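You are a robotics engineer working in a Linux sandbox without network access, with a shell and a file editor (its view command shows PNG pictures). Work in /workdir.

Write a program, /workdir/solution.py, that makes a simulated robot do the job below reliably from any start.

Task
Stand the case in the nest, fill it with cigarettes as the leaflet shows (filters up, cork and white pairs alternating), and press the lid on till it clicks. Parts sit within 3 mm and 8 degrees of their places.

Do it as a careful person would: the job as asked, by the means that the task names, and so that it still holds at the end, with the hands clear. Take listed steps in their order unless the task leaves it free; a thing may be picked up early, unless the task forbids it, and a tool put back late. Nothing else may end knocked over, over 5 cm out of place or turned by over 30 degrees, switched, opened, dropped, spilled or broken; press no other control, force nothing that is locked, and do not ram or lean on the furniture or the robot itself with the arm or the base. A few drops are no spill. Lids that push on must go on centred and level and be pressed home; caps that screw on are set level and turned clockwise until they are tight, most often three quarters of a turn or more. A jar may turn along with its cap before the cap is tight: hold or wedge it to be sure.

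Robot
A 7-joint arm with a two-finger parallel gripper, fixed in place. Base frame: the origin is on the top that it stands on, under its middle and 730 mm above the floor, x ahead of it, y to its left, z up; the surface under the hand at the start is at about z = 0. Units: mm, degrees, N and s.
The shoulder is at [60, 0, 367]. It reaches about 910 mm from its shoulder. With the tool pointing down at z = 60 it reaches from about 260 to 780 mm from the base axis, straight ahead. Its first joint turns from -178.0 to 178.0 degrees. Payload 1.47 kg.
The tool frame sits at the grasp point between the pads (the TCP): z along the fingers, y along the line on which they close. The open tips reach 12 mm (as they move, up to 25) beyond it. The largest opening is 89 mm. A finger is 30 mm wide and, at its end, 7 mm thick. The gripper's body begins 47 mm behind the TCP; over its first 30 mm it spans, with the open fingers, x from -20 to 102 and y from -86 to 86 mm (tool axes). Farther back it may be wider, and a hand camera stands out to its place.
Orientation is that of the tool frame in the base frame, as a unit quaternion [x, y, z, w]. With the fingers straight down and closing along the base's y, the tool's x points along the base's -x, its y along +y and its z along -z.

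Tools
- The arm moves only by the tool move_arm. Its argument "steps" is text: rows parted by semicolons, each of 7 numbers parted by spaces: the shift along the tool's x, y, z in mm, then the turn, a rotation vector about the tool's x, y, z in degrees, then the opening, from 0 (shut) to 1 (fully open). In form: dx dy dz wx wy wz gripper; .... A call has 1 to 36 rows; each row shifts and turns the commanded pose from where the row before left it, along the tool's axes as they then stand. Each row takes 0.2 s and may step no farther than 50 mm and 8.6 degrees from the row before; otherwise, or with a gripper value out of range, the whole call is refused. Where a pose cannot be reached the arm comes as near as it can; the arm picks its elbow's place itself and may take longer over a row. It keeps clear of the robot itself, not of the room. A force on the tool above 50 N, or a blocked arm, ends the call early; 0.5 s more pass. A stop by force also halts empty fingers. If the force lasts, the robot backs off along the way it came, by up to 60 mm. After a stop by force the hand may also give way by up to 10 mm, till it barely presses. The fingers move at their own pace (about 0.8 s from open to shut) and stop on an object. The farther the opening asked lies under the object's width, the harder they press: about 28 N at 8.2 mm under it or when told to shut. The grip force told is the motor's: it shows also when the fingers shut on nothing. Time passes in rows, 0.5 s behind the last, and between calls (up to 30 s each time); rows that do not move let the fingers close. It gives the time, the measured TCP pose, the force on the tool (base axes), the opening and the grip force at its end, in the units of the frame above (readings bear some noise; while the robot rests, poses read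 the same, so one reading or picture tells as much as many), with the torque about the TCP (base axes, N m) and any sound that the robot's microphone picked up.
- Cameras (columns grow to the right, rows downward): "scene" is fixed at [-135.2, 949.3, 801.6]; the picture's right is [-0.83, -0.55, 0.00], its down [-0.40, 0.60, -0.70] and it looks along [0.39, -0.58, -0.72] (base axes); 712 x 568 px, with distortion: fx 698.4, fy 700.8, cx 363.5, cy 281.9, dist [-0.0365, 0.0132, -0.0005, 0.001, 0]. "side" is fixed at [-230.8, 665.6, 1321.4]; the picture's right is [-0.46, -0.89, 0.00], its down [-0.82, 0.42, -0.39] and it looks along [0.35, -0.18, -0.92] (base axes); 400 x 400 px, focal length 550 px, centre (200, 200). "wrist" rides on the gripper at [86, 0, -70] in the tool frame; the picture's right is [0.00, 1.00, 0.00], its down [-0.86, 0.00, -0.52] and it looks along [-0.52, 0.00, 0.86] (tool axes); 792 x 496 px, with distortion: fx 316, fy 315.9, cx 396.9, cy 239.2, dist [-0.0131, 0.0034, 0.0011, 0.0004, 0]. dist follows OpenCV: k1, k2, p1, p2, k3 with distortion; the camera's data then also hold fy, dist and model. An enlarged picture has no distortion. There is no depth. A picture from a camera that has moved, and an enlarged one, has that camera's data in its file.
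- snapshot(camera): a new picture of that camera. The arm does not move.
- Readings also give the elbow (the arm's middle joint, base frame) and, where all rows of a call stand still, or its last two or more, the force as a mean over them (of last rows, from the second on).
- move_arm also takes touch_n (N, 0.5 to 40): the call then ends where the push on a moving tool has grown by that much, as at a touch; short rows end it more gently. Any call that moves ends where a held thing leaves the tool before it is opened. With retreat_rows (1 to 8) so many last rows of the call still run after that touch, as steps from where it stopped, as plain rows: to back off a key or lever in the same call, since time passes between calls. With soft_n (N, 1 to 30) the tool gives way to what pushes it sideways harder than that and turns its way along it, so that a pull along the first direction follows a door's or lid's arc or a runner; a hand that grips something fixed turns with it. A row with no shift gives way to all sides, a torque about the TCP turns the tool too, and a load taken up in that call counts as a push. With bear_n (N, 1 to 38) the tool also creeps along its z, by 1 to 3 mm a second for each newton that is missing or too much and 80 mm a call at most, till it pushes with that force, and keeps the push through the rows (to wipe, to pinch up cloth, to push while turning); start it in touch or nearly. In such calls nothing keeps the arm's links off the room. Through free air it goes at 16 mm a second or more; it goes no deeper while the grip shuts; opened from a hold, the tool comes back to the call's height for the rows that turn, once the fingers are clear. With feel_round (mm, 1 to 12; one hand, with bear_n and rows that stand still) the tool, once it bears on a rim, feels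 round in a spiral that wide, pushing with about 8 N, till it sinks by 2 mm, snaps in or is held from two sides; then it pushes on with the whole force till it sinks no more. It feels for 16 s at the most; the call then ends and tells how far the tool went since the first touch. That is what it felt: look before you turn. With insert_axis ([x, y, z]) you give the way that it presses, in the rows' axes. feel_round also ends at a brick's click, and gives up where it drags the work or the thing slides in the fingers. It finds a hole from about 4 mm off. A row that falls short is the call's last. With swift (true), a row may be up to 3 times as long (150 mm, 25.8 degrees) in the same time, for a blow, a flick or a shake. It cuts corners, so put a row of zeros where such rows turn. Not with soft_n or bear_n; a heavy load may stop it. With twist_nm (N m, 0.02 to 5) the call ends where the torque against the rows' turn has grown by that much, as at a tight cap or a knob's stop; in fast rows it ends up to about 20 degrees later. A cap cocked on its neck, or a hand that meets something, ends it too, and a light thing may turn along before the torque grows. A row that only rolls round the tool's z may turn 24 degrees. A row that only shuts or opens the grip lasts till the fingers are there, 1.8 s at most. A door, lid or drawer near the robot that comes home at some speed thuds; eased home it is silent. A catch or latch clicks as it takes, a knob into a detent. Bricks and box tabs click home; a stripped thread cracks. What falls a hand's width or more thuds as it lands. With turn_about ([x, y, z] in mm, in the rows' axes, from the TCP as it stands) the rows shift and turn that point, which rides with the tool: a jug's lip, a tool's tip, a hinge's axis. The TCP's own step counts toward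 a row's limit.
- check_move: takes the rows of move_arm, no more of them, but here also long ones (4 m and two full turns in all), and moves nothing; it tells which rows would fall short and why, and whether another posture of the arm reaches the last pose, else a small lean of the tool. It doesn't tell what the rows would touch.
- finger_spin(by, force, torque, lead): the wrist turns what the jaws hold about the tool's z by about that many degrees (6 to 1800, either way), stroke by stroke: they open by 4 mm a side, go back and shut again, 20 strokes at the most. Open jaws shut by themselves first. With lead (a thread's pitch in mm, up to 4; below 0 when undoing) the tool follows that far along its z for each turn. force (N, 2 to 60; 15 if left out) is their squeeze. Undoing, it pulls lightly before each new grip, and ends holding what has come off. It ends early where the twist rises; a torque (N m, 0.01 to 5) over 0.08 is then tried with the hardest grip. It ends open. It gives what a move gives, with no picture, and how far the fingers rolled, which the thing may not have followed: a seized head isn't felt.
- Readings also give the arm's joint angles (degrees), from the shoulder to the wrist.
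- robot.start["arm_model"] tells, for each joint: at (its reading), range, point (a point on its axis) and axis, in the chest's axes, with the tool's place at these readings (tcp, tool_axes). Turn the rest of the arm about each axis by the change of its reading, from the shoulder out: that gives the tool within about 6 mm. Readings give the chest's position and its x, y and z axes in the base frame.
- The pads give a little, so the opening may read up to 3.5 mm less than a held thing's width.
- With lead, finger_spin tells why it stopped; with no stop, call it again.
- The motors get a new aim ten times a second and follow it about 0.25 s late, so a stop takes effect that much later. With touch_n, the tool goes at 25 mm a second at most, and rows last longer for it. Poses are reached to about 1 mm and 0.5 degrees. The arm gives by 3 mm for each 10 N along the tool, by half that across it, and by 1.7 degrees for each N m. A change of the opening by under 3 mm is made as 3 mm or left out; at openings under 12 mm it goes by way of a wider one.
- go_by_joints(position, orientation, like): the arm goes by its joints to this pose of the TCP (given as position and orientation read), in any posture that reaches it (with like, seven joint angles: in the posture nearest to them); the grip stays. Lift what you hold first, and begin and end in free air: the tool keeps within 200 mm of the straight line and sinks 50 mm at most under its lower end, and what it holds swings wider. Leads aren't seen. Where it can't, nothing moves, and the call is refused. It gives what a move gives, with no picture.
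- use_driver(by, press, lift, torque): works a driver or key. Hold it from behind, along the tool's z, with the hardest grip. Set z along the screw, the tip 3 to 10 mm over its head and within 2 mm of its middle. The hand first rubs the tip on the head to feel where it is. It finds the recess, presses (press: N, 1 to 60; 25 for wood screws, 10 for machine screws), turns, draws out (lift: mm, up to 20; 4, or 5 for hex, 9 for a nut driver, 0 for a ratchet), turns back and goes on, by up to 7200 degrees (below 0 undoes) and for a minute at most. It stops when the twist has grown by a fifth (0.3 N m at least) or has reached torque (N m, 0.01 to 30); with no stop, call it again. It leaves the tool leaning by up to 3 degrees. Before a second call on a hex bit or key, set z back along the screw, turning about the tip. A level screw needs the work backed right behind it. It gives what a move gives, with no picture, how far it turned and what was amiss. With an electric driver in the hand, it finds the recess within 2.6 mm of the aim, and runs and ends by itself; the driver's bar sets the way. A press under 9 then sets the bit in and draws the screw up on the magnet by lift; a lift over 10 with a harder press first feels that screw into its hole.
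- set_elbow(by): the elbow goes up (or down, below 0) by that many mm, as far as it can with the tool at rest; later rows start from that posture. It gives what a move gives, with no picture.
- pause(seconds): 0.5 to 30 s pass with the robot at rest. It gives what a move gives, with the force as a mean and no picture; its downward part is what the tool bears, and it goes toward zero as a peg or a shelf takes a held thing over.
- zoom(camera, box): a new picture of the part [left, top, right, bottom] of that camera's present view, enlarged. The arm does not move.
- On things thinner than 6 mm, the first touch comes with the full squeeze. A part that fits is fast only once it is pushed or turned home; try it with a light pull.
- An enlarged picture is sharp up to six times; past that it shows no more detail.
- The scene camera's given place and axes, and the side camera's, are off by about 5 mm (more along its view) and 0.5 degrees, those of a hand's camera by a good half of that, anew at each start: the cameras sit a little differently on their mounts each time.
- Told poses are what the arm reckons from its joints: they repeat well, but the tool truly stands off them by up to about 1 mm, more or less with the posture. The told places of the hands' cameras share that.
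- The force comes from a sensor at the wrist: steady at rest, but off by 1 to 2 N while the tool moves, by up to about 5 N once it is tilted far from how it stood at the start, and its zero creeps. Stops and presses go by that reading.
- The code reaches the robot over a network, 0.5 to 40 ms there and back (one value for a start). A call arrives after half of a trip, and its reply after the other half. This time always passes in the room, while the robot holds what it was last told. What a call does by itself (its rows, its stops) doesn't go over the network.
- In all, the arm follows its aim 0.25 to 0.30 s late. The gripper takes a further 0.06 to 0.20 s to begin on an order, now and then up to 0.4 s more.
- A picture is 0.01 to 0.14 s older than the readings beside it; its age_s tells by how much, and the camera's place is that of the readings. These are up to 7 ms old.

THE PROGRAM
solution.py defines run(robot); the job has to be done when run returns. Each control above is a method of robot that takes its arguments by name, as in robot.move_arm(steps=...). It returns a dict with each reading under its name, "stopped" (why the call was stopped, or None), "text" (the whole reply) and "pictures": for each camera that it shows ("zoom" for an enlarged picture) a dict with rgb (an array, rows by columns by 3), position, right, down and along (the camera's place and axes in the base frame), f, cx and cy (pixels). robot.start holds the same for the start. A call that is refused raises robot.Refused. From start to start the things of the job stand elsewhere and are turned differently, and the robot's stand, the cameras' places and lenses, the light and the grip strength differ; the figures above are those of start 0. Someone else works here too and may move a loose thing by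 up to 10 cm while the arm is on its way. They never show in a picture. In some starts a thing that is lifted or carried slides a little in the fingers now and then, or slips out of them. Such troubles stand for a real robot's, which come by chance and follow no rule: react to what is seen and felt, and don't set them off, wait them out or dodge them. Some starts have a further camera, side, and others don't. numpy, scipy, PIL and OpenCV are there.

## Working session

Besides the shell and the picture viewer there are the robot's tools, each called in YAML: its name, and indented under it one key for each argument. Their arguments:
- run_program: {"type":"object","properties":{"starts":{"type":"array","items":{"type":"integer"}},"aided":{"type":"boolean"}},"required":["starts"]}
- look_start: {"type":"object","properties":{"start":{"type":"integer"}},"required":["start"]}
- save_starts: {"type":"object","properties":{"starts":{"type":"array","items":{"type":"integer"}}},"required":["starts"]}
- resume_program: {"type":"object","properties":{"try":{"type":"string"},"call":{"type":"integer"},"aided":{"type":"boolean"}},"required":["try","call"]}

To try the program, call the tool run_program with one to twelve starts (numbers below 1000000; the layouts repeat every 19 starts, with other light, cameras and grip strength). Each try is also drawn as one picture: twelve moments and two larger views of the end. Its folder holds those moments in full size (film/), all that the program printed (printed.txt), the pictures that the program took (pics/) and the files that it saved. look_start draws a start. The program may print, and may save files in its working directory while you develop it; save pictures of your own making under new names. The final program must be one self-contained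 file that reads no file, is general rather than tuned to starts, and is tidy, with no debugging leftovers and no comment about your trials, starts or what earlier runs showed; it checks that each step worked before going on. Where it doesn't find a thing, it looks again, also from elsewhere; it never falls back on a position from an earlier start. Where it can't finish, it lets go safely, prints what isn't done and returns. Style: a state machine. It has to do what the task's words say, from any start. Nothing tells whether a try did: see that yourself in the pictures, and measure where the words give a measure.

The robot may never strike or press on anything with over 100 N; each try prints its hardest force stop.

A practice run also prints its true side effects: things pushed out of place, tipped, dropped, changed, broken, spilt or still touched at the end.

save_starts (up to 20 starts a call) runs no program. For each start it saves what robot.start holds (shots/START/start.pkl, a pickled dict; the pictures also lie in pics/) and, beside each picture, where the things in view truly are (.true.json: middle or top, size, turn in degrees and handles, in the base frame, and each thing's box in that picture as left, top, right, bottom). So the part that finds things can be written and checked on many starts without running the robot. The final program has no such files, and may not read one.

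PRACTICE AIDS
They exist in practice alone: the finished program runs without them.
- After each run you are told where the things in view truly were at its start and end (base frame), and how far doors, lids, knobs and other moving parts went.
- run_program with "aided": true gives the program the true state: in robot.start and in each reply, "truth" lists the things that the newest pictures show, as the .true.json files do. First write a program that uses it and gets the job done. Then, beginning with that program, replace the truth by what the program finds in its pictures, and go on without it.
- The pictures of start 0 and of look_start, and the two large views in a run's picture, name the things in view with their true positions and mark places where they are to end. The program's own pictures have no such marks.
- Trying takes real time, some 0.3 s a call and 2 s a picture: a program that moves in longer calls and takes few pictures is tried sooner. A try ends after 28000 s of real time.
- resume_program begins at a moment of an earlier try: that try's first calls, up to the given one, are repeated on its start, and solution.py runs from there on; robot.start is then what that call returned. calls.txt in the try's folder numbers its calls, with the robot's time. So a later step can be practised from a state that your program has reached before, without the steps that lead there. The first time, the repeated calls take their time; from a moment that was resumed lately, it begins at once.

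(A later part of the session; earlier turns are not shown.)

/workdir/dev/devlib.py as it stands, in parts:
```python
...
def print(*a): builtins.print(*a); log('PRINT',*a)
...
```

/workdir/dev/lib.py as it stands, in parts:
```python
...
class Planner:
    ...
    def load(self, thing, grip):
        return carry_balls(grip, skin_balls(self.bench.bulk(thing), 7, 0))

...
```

```bash
cd /workdir/dev && cat z_dev.py t_lg.py st.py chk.py; grep -n "squeeze" p[0-9]*.py
```

```text
# ================= DEV ONLY
import pickle, time, builtins, traceback
np.set_printoptions(linewidth=200,precision=1,suppress=True)
LOG=[]; REC=[]; CTX={}
def log(*a):
    LOG.append(f"[{len(REC)-1}] "+' '.join(str(x) for x in a))
    if not CTX.get('replay'): open('log.txt','a').write(LOG[-1]+'\n')
def keep(n,k,r):
    REC.append(n)
    if 'truth' in r: CTX['truth']=r['truth']
    if not CTX.get('replay'):
        with open('rec.pkl','ab') as f: pickle.dump((n,k,{**r,'pictures':{a:{**p,'rgb':cv2.imencode('.png',p['rgb'])[1]} for a,p in (r.get('pictures') or {}).items()}}),f)
DROPS={}   # name -> (chance per carry, most)
def sabotage(k):
    job=CTX.get('job'); held=job and job.arm.holding and job.bench.held
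    if not held or set(k)!={'steps'}: return False
    name=held.shape.name.split()[-1]; p,most=DROPS.get(name,(0,0)); rows=k['steps'].split('; ')
    rnd=CTX.setdefault('rnd',np.random.default_rng(int(job.robot.start['pictures']['scene']['rgb'].sum())))
    if len(rows)<4 or CTX.get(name,0)>=most or rnd.random()>p/2: return False
    CTX[name]=CTX.get(name,0)+1; g=float(rows[0].split()[-1]); r=int(rnd.integers(2,len(rows)+1))
    k['steps']='; '.join(rows[:min(r,28)]+[f'0 0 0 0 0 0 {min(1,g+0.2):.3f}']*5+[f'0 0 0 0 0 0 {g:.3f}']*3)
    return True
class Rec:
    def __init__(s,robot): s.r=robot; s.start=robot.start; s.Refused=robot.Refused; keep('start',{},robot.start)
    def __getattr__(s,n):
        def f(**k):
            drop=n=='move_arm' and sabotage(k)
            try:
                r=getattr(s.r,n)(**k)
                if drop: r={**r,'stopped':'DELIBERATE DROP'}
            except s.Refused as e: keep(n,k,{'refused':str(e)}); log('REFUSED',n,e); raise
            keep(n,k,r)
            if r.get('stopped') or r.get('heard'): log('  REPLY',n,(r['stopped'] or '').replace('the force on the tool changed by as much as was asked','touch').split('; the commanded')[0][:160],r.get('position'),'|',r.get('heard'), r.get('contact_force'),r.get('width'))
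            return r
        return f
def truth_err(shape,frame):
    T=CTX.get('truth')
    if T is None: return ''
    T=T['things'] if isinstance(T,dict) else T
    key={'case':'cigarette case','lid':'case lid','nest':'packing nest'}.get(shape.name,shape.name.replace(' stand',' tip stand').replace(' cig','-tipped cig'))
    c=[t for t in T if t['name']==key and 'centre' in t]
    if not c: return ''
    t=min(c,key=lambda t:np.linalg.norm(shape.centre(frame)-t['centre']))
    return f"err {shape.centre(frame)-t['centre']} tilt {t['tilt']}"
def spy(cls,name,after):
    old=getattr(cls,name)
    def f(self,*a,**k):
        t0=time.process_time(); r=old(self,*a,**k); after(self,r,time.process_time()-t0,*a,**k); return r
    f.__name__=name; setattr(cls,name,f)
def desc(tag,shape,prior,fit,views,others):
    f,q=fit
    log(tag,shape.name,shape.centre(f),f'tilt {tilt(f):.1f} moved',shape.centre(f)-shape.centre(prior),f'{gap(shape.nearest_twin(f,prior),prior)[1]:.1f}deg q{q:.2f} m{match(shape,f,views,others):.2f}',truth_err(shape,f))
def pack(x):
    if isinstance(x,View): return ('view',x.index,x.name,x.camera.offset.copy(),x.camera.table,pack(x.blinds))
    if isinstance(x,Box): return ('box',x.low,x.high,x.frame)
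    if isinstance(x,Shape): return ('shape',x.name)
    if isinstance(x,list): return [pack(y) for y in x]
    return x
def snap(tag,*a):
    if CTX.get('replay') and not CTX.get('snapto'): return
    with open(CTX.get('snapto','snaps.pkl'),'ab') as f: pickle.dump((len(REC)-1,tag.strip(),[pack(x) for x in a]),f)
_view=Eyes.view
def view(s,name,picture):
    v=_view(s,name,picture); v.index,v.name=len(REC)-1,name; return v
Eyes.view=view
_sug=Bench.suggestions
def suggestions(s,thing,views,area):
    r=_sug(s,thing,views,area); snap('suggest',thing.shape,views,area,[b for o in s.rivals(thing) for b in o.solids()],s.screens(),r); return r
Bench.suggestions=suggestions
_refine=refine
def refine(shape,frame,views,doubt,hunt,others,about=None,wobble=0):
    r=_refine(shape,frame,views,doubt,hunt,others,about,wobble)
    tag={IN_THE_FINGERS:f'  held({len(views)})',IN_A_CELL:'incell',IN_THE_RACK:'racked',IN_PLACE:'  target',ON_THE_TABLE:'  target',JUST_SEEN:'confirm',FREE:'  heldfree'}.get(doubt)
    if tag: desc(tag,shape,frame,r,views,others); snap(tag,shape,frame,views,doubt,hunt,others,about,r)
    return r
_ident=identify
def identify(shape,guess,views,others,admits,seats=()):
    r=_ident(shape,guess,views,others,admits,seats); desc('identify',shape,guess,r,views,others); snap('identify',shape,guess,views,others,r); return r
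_ids=identify_stick
def identify_stick(shape,guess,views,others):
    r=_ids(shape,guess,views,others); desc('idstick',shape,guess,r,views,others); snap('idstick',shape,guess,views,others,r); return r
_idst=identify_stand
def identify_stand(shape,guess,views,others):
    r=_idst(shape,guess,views,others); desc('idstand',shape,guess,r,views,others); return r
_fit=fit_edges
def fit_edges(shape,frame,views,doubt,hunt,others=(),about=None,camera=None,wobble=0):
    r=_fit(shape,frame,views,doubt,hunt,others,about,camera,wobble)
    if camera and len(views)==1: log('  scene',shape.name,f'q{r[1]:.2f}')
    return r
_fc=fit_camera
def fit_camera(shape,place,views):
    r=_fc(shape,place,views); camera=views[0].camera
    desc('calib',shape,r[0],r,views,()); snap('calib',shape,r[0],views,r); log('  cam',camera.offset[:3,3],np.round(turn_vector(camera.offset[:3,:3])*10))
    return r
def _ch(s,r,t,thing,goals,sight=None,skew=False):
    if not r: return log('choose',thing.shape.name,len(goals),'NONE',f'{t:.1f}s')
    a,b=thing.frame@r[0].tool,r[1]@r[0].held
    log('choose',thing.shape.name,len(goals),f'w{r[0].width:.0f}/{r[0].opening:.0f} skew {gap(r[0].tool,r[0].held)[1]:.0f} lean {180-tilt(a):.0f}/{180-tilt(b):.0f} head {bearing(a[:3,0]):.0f}/{bearing(b[:3,0]):.0f} to',r[1][:3,3],f'{t:.1f}s')
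spy(Planner,'choose',_ch)
spy(Bench,'suggestions',lambda s,r,t,thing,v,a:log('suggest',thing.shape.name,*[thing.shape.centre(f).round() for f in r[:4]],f'{t:.1f}s',truth_err(thing.shape,r[0]) if r else ''))
spy(Planner,'stroke',lambda s,r,t,thing:log('stroke',r and (r[0][:3,3],r[1][:3,3],round(180-tilt(r[0]))),f'{t:.1f}s'))
spy(Eyes,'inspect',lambda s,r,t:log('inspect',len(s.bench.filling()),f'{t:.1f}s'))
spy(Arm,'untwist',lambda s,r,t,*a:log('untwist',s.joints))
spy(Job,'feel_way',lambda s,r,t:log('felt',s.arm.tool[2,3]-s.errand.tool_over(0)[2,3]))
spy(Arm,'grip',lambda s,r,t,*a:log('grip',r,s.width))
spy(Job,'lower',lambda s,r,t,*a,**k:log('lowered',s.bench.held.shape.name,s.bench.held.frame[:3,3],s.arm.force))
SHIFTS=False   # falsify beliefs, as if someone had moved a thing
_fetch=Job.fetch
def fetch(s):
    if SHIFTS:
        rnd=CTX.setdefault('rnd2',np.random.default_rng(int(s.robot.start['pictures']['scene']['rgb'].sum())+1))
        n=CTX['fetches']=CTX.get('fetches',0)+1
        plan=CTX.setdefault('shifts',{1:rnd.choice(['nest','thing']),int(rnd.integers(3,8)):'base',int(rnd.integers(9,13)):'base'})
        what=plan.get(n); t={'nest':s.bench.nest,'thing':s.errand.thing,'base':s.errand.thing.base or s.errand.thing}.get(what)
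        if t:
            for _ in range(200):
                by=level(rnd.uniform(0,360))*rnd.uniform(15,100); c=t.centre
                f=shifted(pose(place=c)@flat_pose(0,0,0,rnd.uniform(-15,15))@pose(place=-c)@t.frame,by)
                pts=carry(f,np.vstack([b.skin(15) for b in t.shape.boxes]))
                if all(b.distance(pts).min()>3 for b in s.bench.obstacles(*s.bench.pack(t))): t.frame=f; log('PRINT SHIFT',t.shape.name,by); break
    return _fetch(s)
Job.fetch=fetch
def print(*a): builtins.print(*a); log('PRINT',*a)
def run(robot):
    t0=time.process_time()
    try: CTX['job']=job=Job(Rec(robot)); job.run()
    except Exception: log(traceback.format_exc()); builtins.print(traceback.format_exc()[-600:])
    finally:
        import resource
        builtins.print(f'calls {len(REC)} cpu {time.process_time()-t0:.0f} mem {resource.getrusage(0).ru_maxrss//1000}')
import re,glob,sys
for f in sorted(glob.glob('/workdir/runs/*/log.txt')):
    run=f.split('/')[3]
    if run[:3]<sys.argv[1]: continue
    cur=None; out=[]; cw=''
    for l in open(f):
        m=re.search(r'choose (\w+) \d+ w(\d+)/\d+ skew (\d+) lean (\d+)/(\d+).* to \[(.*?)\]',l)
        if m: cur=m[1]; desc=f'w{m[2]} l{m[5]}'; z=float(m[6].split()[2])
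        elif 'choose' in l and 'NONE' not in l: cur=None
        if cur=='case' and 'grip' in l: cw=l.split()[-1]
        if cur=='lid' and z>60:
            if ' grip ' in l: out.append(f'[{desc} g{l.split()[-1]}')
            if 'felt' in l: out.append('f%.1f'%float(l.split()[-1]))
            if 'touch' in l: w=l.split()[-1]
            if 'lowered lid' in l: out.append('z%.1f w%s]'%(float(l.split('[')[2].split(']')[0].split()[2])-74,w))
    print(run[:3],run[9:],'case',cw,*out[:9])
"""short status of runs: python st.py 021"""
import sys,glob,re
for d in sorted(glob.glob(f'/workdir/runs/{sys.argv[1]}*'),key=lambda d:int(d.split('start')[-1].split('_')[0])):
    try: L=open(d+'/log.txt').read().split('\n')
    except Exception: print(d,'no log'); continue
    print('==',d.split('/')[-1])
    for l in L:
        if any(w in l for w in ('PRINT','Traceback','Error','REFUSED','DELIB','left the','thud','NONE')): print('  ',l[:150])
"""end state from the recorded truth of aided runs: python chk.py 022"""
import sys,glob,numpy as np
from rp import records
for d in sorted(glob.glob(f'/workdir/runs/{sys.argv[1]}*'),key=lambda d:int(d.split('start')[-1].split('_')[0])):
    run=d.split('/')[-1]; R=records(run,decode=False); T=[]
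    for _,_,r in R:
        t=r.get('truth')
        if t is not None: T.append([x for x in (t['things'] if isinstance(t,dict) else t) if 'centre' in x])
    if not T: continue
    first,last={},{}
    for t in T:
        for x in t: first.setdefault(x['name'],x); last[x['name']]=x
    c=last['cigarette case']; a=np.radians(c['yaw']); cells={}
    for t in T:
        cs=[x for x in t if x['name']=='cigarette case']
        if not cs: continue
        for x in t:
            if 'tipped' in x['name']:
                p=np.array(x['centre'])-cs[0]['centre']; u,v=p[0]*np.cos(a)+p[1]*np.sin(a),-p[0]*np.sin(a)+p[1]*np.cos(a)
                if abs(u)<32 and abs(v)<13 and abs(p[2]-18)<3: cells[round(u/12.6),int(np.sign(v))]=x['name'][0]+('!' if x['tilt']>20 else '')
    moved={n:round(float(np.linalg.norm(np.subtract(first[n]['centre'],last[n]['centre'])))) for n in first if 'tipped' not in n and n not in('cigarette case','case lid')}
    print(run,''.join(cells.get((i,j),'-') for j in(-1,1) for i in range(-2,3)),'lid',last['case lid']['centre'][2],last['case lid']['tilt'],{k:v for k,v in moved.items() if v>2})
p2_arm.py:183:    def grip(self, width, squeeze):
p2_arm.py:185:        self.open_to(width - squeeze)
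p2_arm.py:186:        self.holding = self.opening + squeeze / 2 < self.width < width + squeeze * 0.6
p3_shapes.py:118:    squeeze = 9
p3_shapes.py:144:    squeeze = 3
p8_job.py:300:        if not (arrived and arm.grip(grasp.width, shape.squeeze)):
```

```bash
cd /workdir/dev && python t_lg.py 032 | cut -c1-200; cat x_grip.py; cat t_sq.py; cat t_gf.py
```

```text
032 30001 case 34.0 [w72 l45 g70.7 z1.8 w72.5]
032 30117 case 70.9 [w72 l53 g70.9 z1.8 w72.4]
032 31234 case 70.8 [w72 l53 g70.8 z1.8 w72.5]
032 32345 case 71.2 [w72 l45 g71.2 z0.1 w72.4]
032 33456 case 34.1 [w72 l68 g70.5 z2.4 w72.3]
032 34567 case 70.0 [w72 l45 g69.6 z1.3 w71.8]
032 35678 case 71.2 [w72 l52 g70.4 z0.4 w0.0]
032 36789 case 71.3 [w72 l53 g70.9 z2.1 w72.4]
032 37890 case 70.8 [w72 l45 g69.9 z2.1 w71.7]
032 38901 case 70.8 [w72 l45 g69.5 f0.8 z1.2 w71.3]
033 40014 case 34.0 [w72 l68 g69.9 f1.6 z1.7 w71.5]
033 40528 case 34.0 [w72 l60 g70.7 z1.4 w72.4]
033 41042 case 70.9 [w72 l53 g70.9 z1.8 w72.4]
033 41556 case 69.9 [w72 l60 g69.9 z1.7 w71.8]
033 44659 case 70.8 [w72 l68 g70.8 z1.8 w72.5]
033 45173 case 71.0 [w72 l52 g69.6 z1.9 w71.6]
033 45687 case 70.7 [w72 l45 g70.7 z1.8 w72.4]
033 46220 case 70.8 [w72 l37 g70.8 z0.6 w0.0]
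033 46734 case 34.0 [w72 l38 g68.8 f9.5 f9.0 f9.4 f12.4 f10.0 f10.2 f10.3 f9.1
033 47248 case 34.0 [w72 l45 g70.0 f10.2 f7.9 f7.7 f9.0 f-0.4 z0.1 w71.6]
033 48276 case 33.9 [w72 l68 g70.7 z1.0 w72.4]
import pickle,sys
sys.path.insert(0,'/workdir/dev')
ASK=68
def run(robot):
    R=[]
    with open('/workdir/runs/033_start46734/rec.pkl','rb') as f:
        while len(R)<304: R.append(pickle.load(f)[:2])
    for i in range(291,304):
        n,k=R[i]
        if n=='zoom': continue
        if 'steps' in k: k['steps']=k['steps'].replace('0.7143',f'{ASK/88.9:.4f}')
        r=getattr(robot,n)(**k); print(i,r['position'],r['width'],r['gripper_force'],r['contact_force'],(r['stopped'] or '')[:20])
    T=robot.snapshot(camera='scene').get('truth') or []; T=T['things'] if isinstance(T,dict) else T
    print([(t['centre'],t['tilt'],t.get('size')) for t in T if t['name'] in('case lid','cigarette case')])
import glob,sys,copy
from sn import *
def squeezed(shape,axis,by):
    s=copy.copy(shape); k=np.ones(6); k[axis]=1-by/np.ptp(shape.corners[:,axis])
    s.sharp_edges=s.all_edges=shape.sharp_edges*k; s.boxes=[Box(b.low*k[:3],b.high*k[:3]) for b in shape.boxes]; return s
for d in sorted(glob.glob('/workdir/runs/02[34]_*'))[int(sys.argv[1])::2]:
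    run=d.split('/')[-1]; R=recs(run); done=set()
    for call,tag,a in snaps(run,lambda c,t,n:t=='held(2)' and n in('lid','case')):
        shape,frame,views,doubt,hunt,others,about,r=a
        w=next(x[2]['width'] for x in R[call::-1] if 'width' in x[2]); gf=next(x[2]['gripper_force'] for x in R[call::-1] if 'width' in x[2])
        if (shape.name,round(w)) in done or r[1]<.4: continue
        done.add((shape.name,round(w)))
        axis=np.abs(r[0][:3,:3].T@about[:3,1]).argmax(); out=[]
        for by in (0,1,2,3,4,5):
            f0=shifted(r[0],about[:3,1]*(about[:3,1]@(about[:3,3]-shape.centre(r[0]))))
            f,q=fit_edges(squeezed(shape,axis,by),f0,views[:1],(2.5,2,3,.4,5,.4),2,others,about); out.append((q,carry(inverse(about),shape.centre(f))[1]))
        b=int(np.argmax([o[0] for o in out]))
        print(run[4:],call,shape.name,axis,w,gf,[round(o[0],2) for o in out],'best',b,f'y {out[b][1]:.1f} was {carry(inverse(about),shape.centre(r[0]))[1]:.1f}',flush=True)
import re,glob,sys,rp,pickle,os
out=[]
for f in sorted(glob.glob('/workdir/runs/*/log.txt')):
    run=f.split('/')[3]
    if run[:3]<'020' or not os.path.exists(f.replace('log.txt','rec.pkl')): continue
    R=rp.records(run,decode=False); cur=None
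    for l in open(f):
        m=re.search(r'choose (\w+)',l)
        if m and 'NONE' not in l: cur=m[1]
        m=re.match(r'\[(\d+)\] grip (\w+)',l)
        if m:
            i=int(m[1]); n,k,r=R[i]; r2=R[i+1][2]
            out.append((run,i,cur,float(k['steps'].split()[-1])*88.9,r['width'],r['gripper_force'],r2.get('width'),r2.get('gripper_force')))
pickle.dump(out,open('/tmp/grips.pkl','wb'))
```

```bash
cd /workdir/dev && python t_gf.py; python - <<'E'
import pickle
G=pickle.load(open('/tmp/grips.pkl','rb'))
for name in('case','lid'):
    for lo,hi in((20,40),(40,60),(60,80)):
        g=sorted([(round(x[5],1),x[4],round(x[3],1),x[6],x[7]) for x in G if x[2]==name and lo<x[3]<hi])
        print(name,lo,len(g),*[f'{a}@{b}' for a,b,c,d,e in g])
g=sorted([(round(x[5],1),x[4]) for x in G if x[2] in('cork','white')])
print(len(g),g[:8],g[len(g)//2],g[-5:])
E
```

```text
case 20 27 16.7@34.3 18.2@34.4 20.4@34.3 20.4@34.3 20.8@34.6 21.3@34.6 21.5@34.3 21.8@34.1 21.9@34.0 22.4@34.0 24.5@34.0 25.8@34.1 26.1@34.0 26.4@34.1 26.6@33.9 26.6@34.0 27.1@33.9 27.1@33.9 27.1@34.0 27.1@34.0 27.2@34.3 27.3@33.8 27.3@34.0 27.3@34.1 27.4@34.4 27.5@34.0 27.7@34.0
case 40 0
case 60 95 15.8@71.2 16.1@71.3 16.2@71.2 16.3@71.2 16.7@71.1 16.8@71.0 16.8@71.2 17.0@71.2 17.2@71.0 17.2@71.0 18.7@71.2 19.1@71.1 19.1@71.3 19.2@71.1 19.4@71.1 19.4@71.2 19.4@71.2 19.8@70.7 20.3@70.7 20.3@72.8 20.6@70.9 20.8@70.8 20.9@70.9 20.9@71.2 21.0@70.9 21.1@70.8 21.1@70.8 21.4@70.7 21.4@70.7 21.5@70.7 21.5@70.9 21.5@71.0 21.5@71.0 21.6@70.8 21.6@70.9 21.6@70.9 21.7@70.7 21.7@70.8 21.9@70.7 22.1@70.8 22.4@70.8 22.4@71.0 22.7@70.7 22.8@73.2 23.2@73.2 23.5@73.2 23.7@70.7 23.7@73.6 23.8@70.8 24.0@69.9 24.0@70.0 24.1@70.8 24.3@70.7 24.4@69.9 24.5@70.0 24.7@70.0 25.4@71.0 25.8@70.7 25.8@70.9 25.9@71.0 26.0@70.4 26.0@70.7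 26.0@70.8 26.1@70.8 26.1@70.8 26.2@70.7 26.2@70.7 26.2@70.7 26.2@70.8 26.2@71.0 26.3@70.8 26.4@70.7 26.4@70.7 26.4@70.8 26.5@70.7 26.5@70.7 26.5@70.7 26.5@70.8 26.5@70.8 26.5@70.8 26.5@70.8 26.5@70.8 26.5@71.0 26.6@70.8 26.6@70.8 26.6@70.8 26.6@70.8 26.6@74.4 26.7@70.8 26.7@70.8 26.8@70.7 26.8@70.8 26.9@70.9 27.0@71.2 27.1@70.8
lid 20 9 17.1@45.6 19.8@46.7 21.8@46.8 22.7@35.3 23.9@32.5 25.3@46.8 25.4@33.5 26.6@46.4 26.9@46.8
lid 40 0
lid 60 147 0.0@63.6 14.9@71.0 15.2@71.0 15.3@71.2 15.6@71.4 16.0@68.0 16.0@71.2 16.3@71.0 16.5@71.2 16.7@71.2 16.8@68.0 16.8@70.7 16.8@71.2 16.9@68.0 17.0@70.8 17.0@70.8 17.0@70.8 17.1@71.0 17.1@71.2 17.2@68.0 17.2@70.9 17.2@71.2 17.2@71.2 17.2@71.2 17.5@70.8 18.0@70.8 18.0@71.2 18.0@71.3 18.3@70.9 18.3@71.0 18.5@71.1 18.9@70.7 19.1@69.8 19.2@70.7 19.5@70.7 19.6@70.8 19.6@71.1 19.7@70.9 19.9@70.7 19.9@70.7 19.9@70.9 19.9@71.0 20.0@70.7 20.1@70.7 20.4@70.4 20.6@70.3 20.6@70.4 20.6@70.7 20.7@70.7 20.7@70.9 20.8@69.2 20.8@70.7 20.9@69.9 20.9@70.0 20.9@70.8 21.1@70.8 21.2@69.5 21.2@70.7 21.3@70.9 21.3@70.9 21.3@71.0 21.4@69.9 21.4@69.9 21.4@70.8 21.4@70.8 21.4@70.8 21.4@70.9 21.5@70.1 21.5@70.8 21.6@69.6 21.6@70.7 21.7@70.4 21.7@70.8 21.7@70.8 21.7@70.8 21.8@68.8 21.8@70.3 21.8@70.8 21.9@70.8 21.9@70.9 22.0@70.7 22.0@70.8 22.0@70.8 22.0@71.0 22.1@68.7 22.1@69.8 22.1@70.4 22.2@71.2 22.3@70.0 22.3@70.8 22.6@69.1 22.6@69.4 22.6@70.7 22.8@70.4 22.9@70.8 22.9@71.3 23.2@69.1 23.2@69.2 23.3@69.2 23.3@69.6 23.5@68.5 23.5@69.5 23.6@69.7 23.6@69.7 23.7@69.1 23.7@69.7 23.7@70.8 23.7@70.8 23.8@69.7 23.8@70.0 23.9@70.7 24.0@69.4 24.0@69.6 24.0@69.7 24.0@70.0 24.0@70.7 24.0@70.7 24.2@69.2 24.3@69.7 24.4@69.6 24.4@70.0 24.5@69.9 24.5@70.0 24.6@70.0 24.7@69.6 24.7@70.0 24.7@70.3 24.8@69.9 24.8@70.0 24.8@70.0 24.9@69.6 24.9@70.4 25.0@70.0 25.0@70.1 25.1@70.4 25.2@70.4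 25.3@70.0 25.3@70.5 25.4@70.5 25.5@69.6 25.6@70.0 25.7@70.4 25.8@69.8 25.8@70.4 26.5@70.8 27.2@70.7 27.7@70.7
1063 [(0.0, 5.2), (0.0, 5.6), (0.1, 4.0), (0.1, 4.8), (3.4, 7.8), (3.6, 7.6), (3.6, 8.1), (4.0, 7.5)] (21.7, 7.8) [(23.4, 7.5), (23.4, 7.6), (23.4, 8.0), (23.5, 7.5), (23.5, 7.7)]
```

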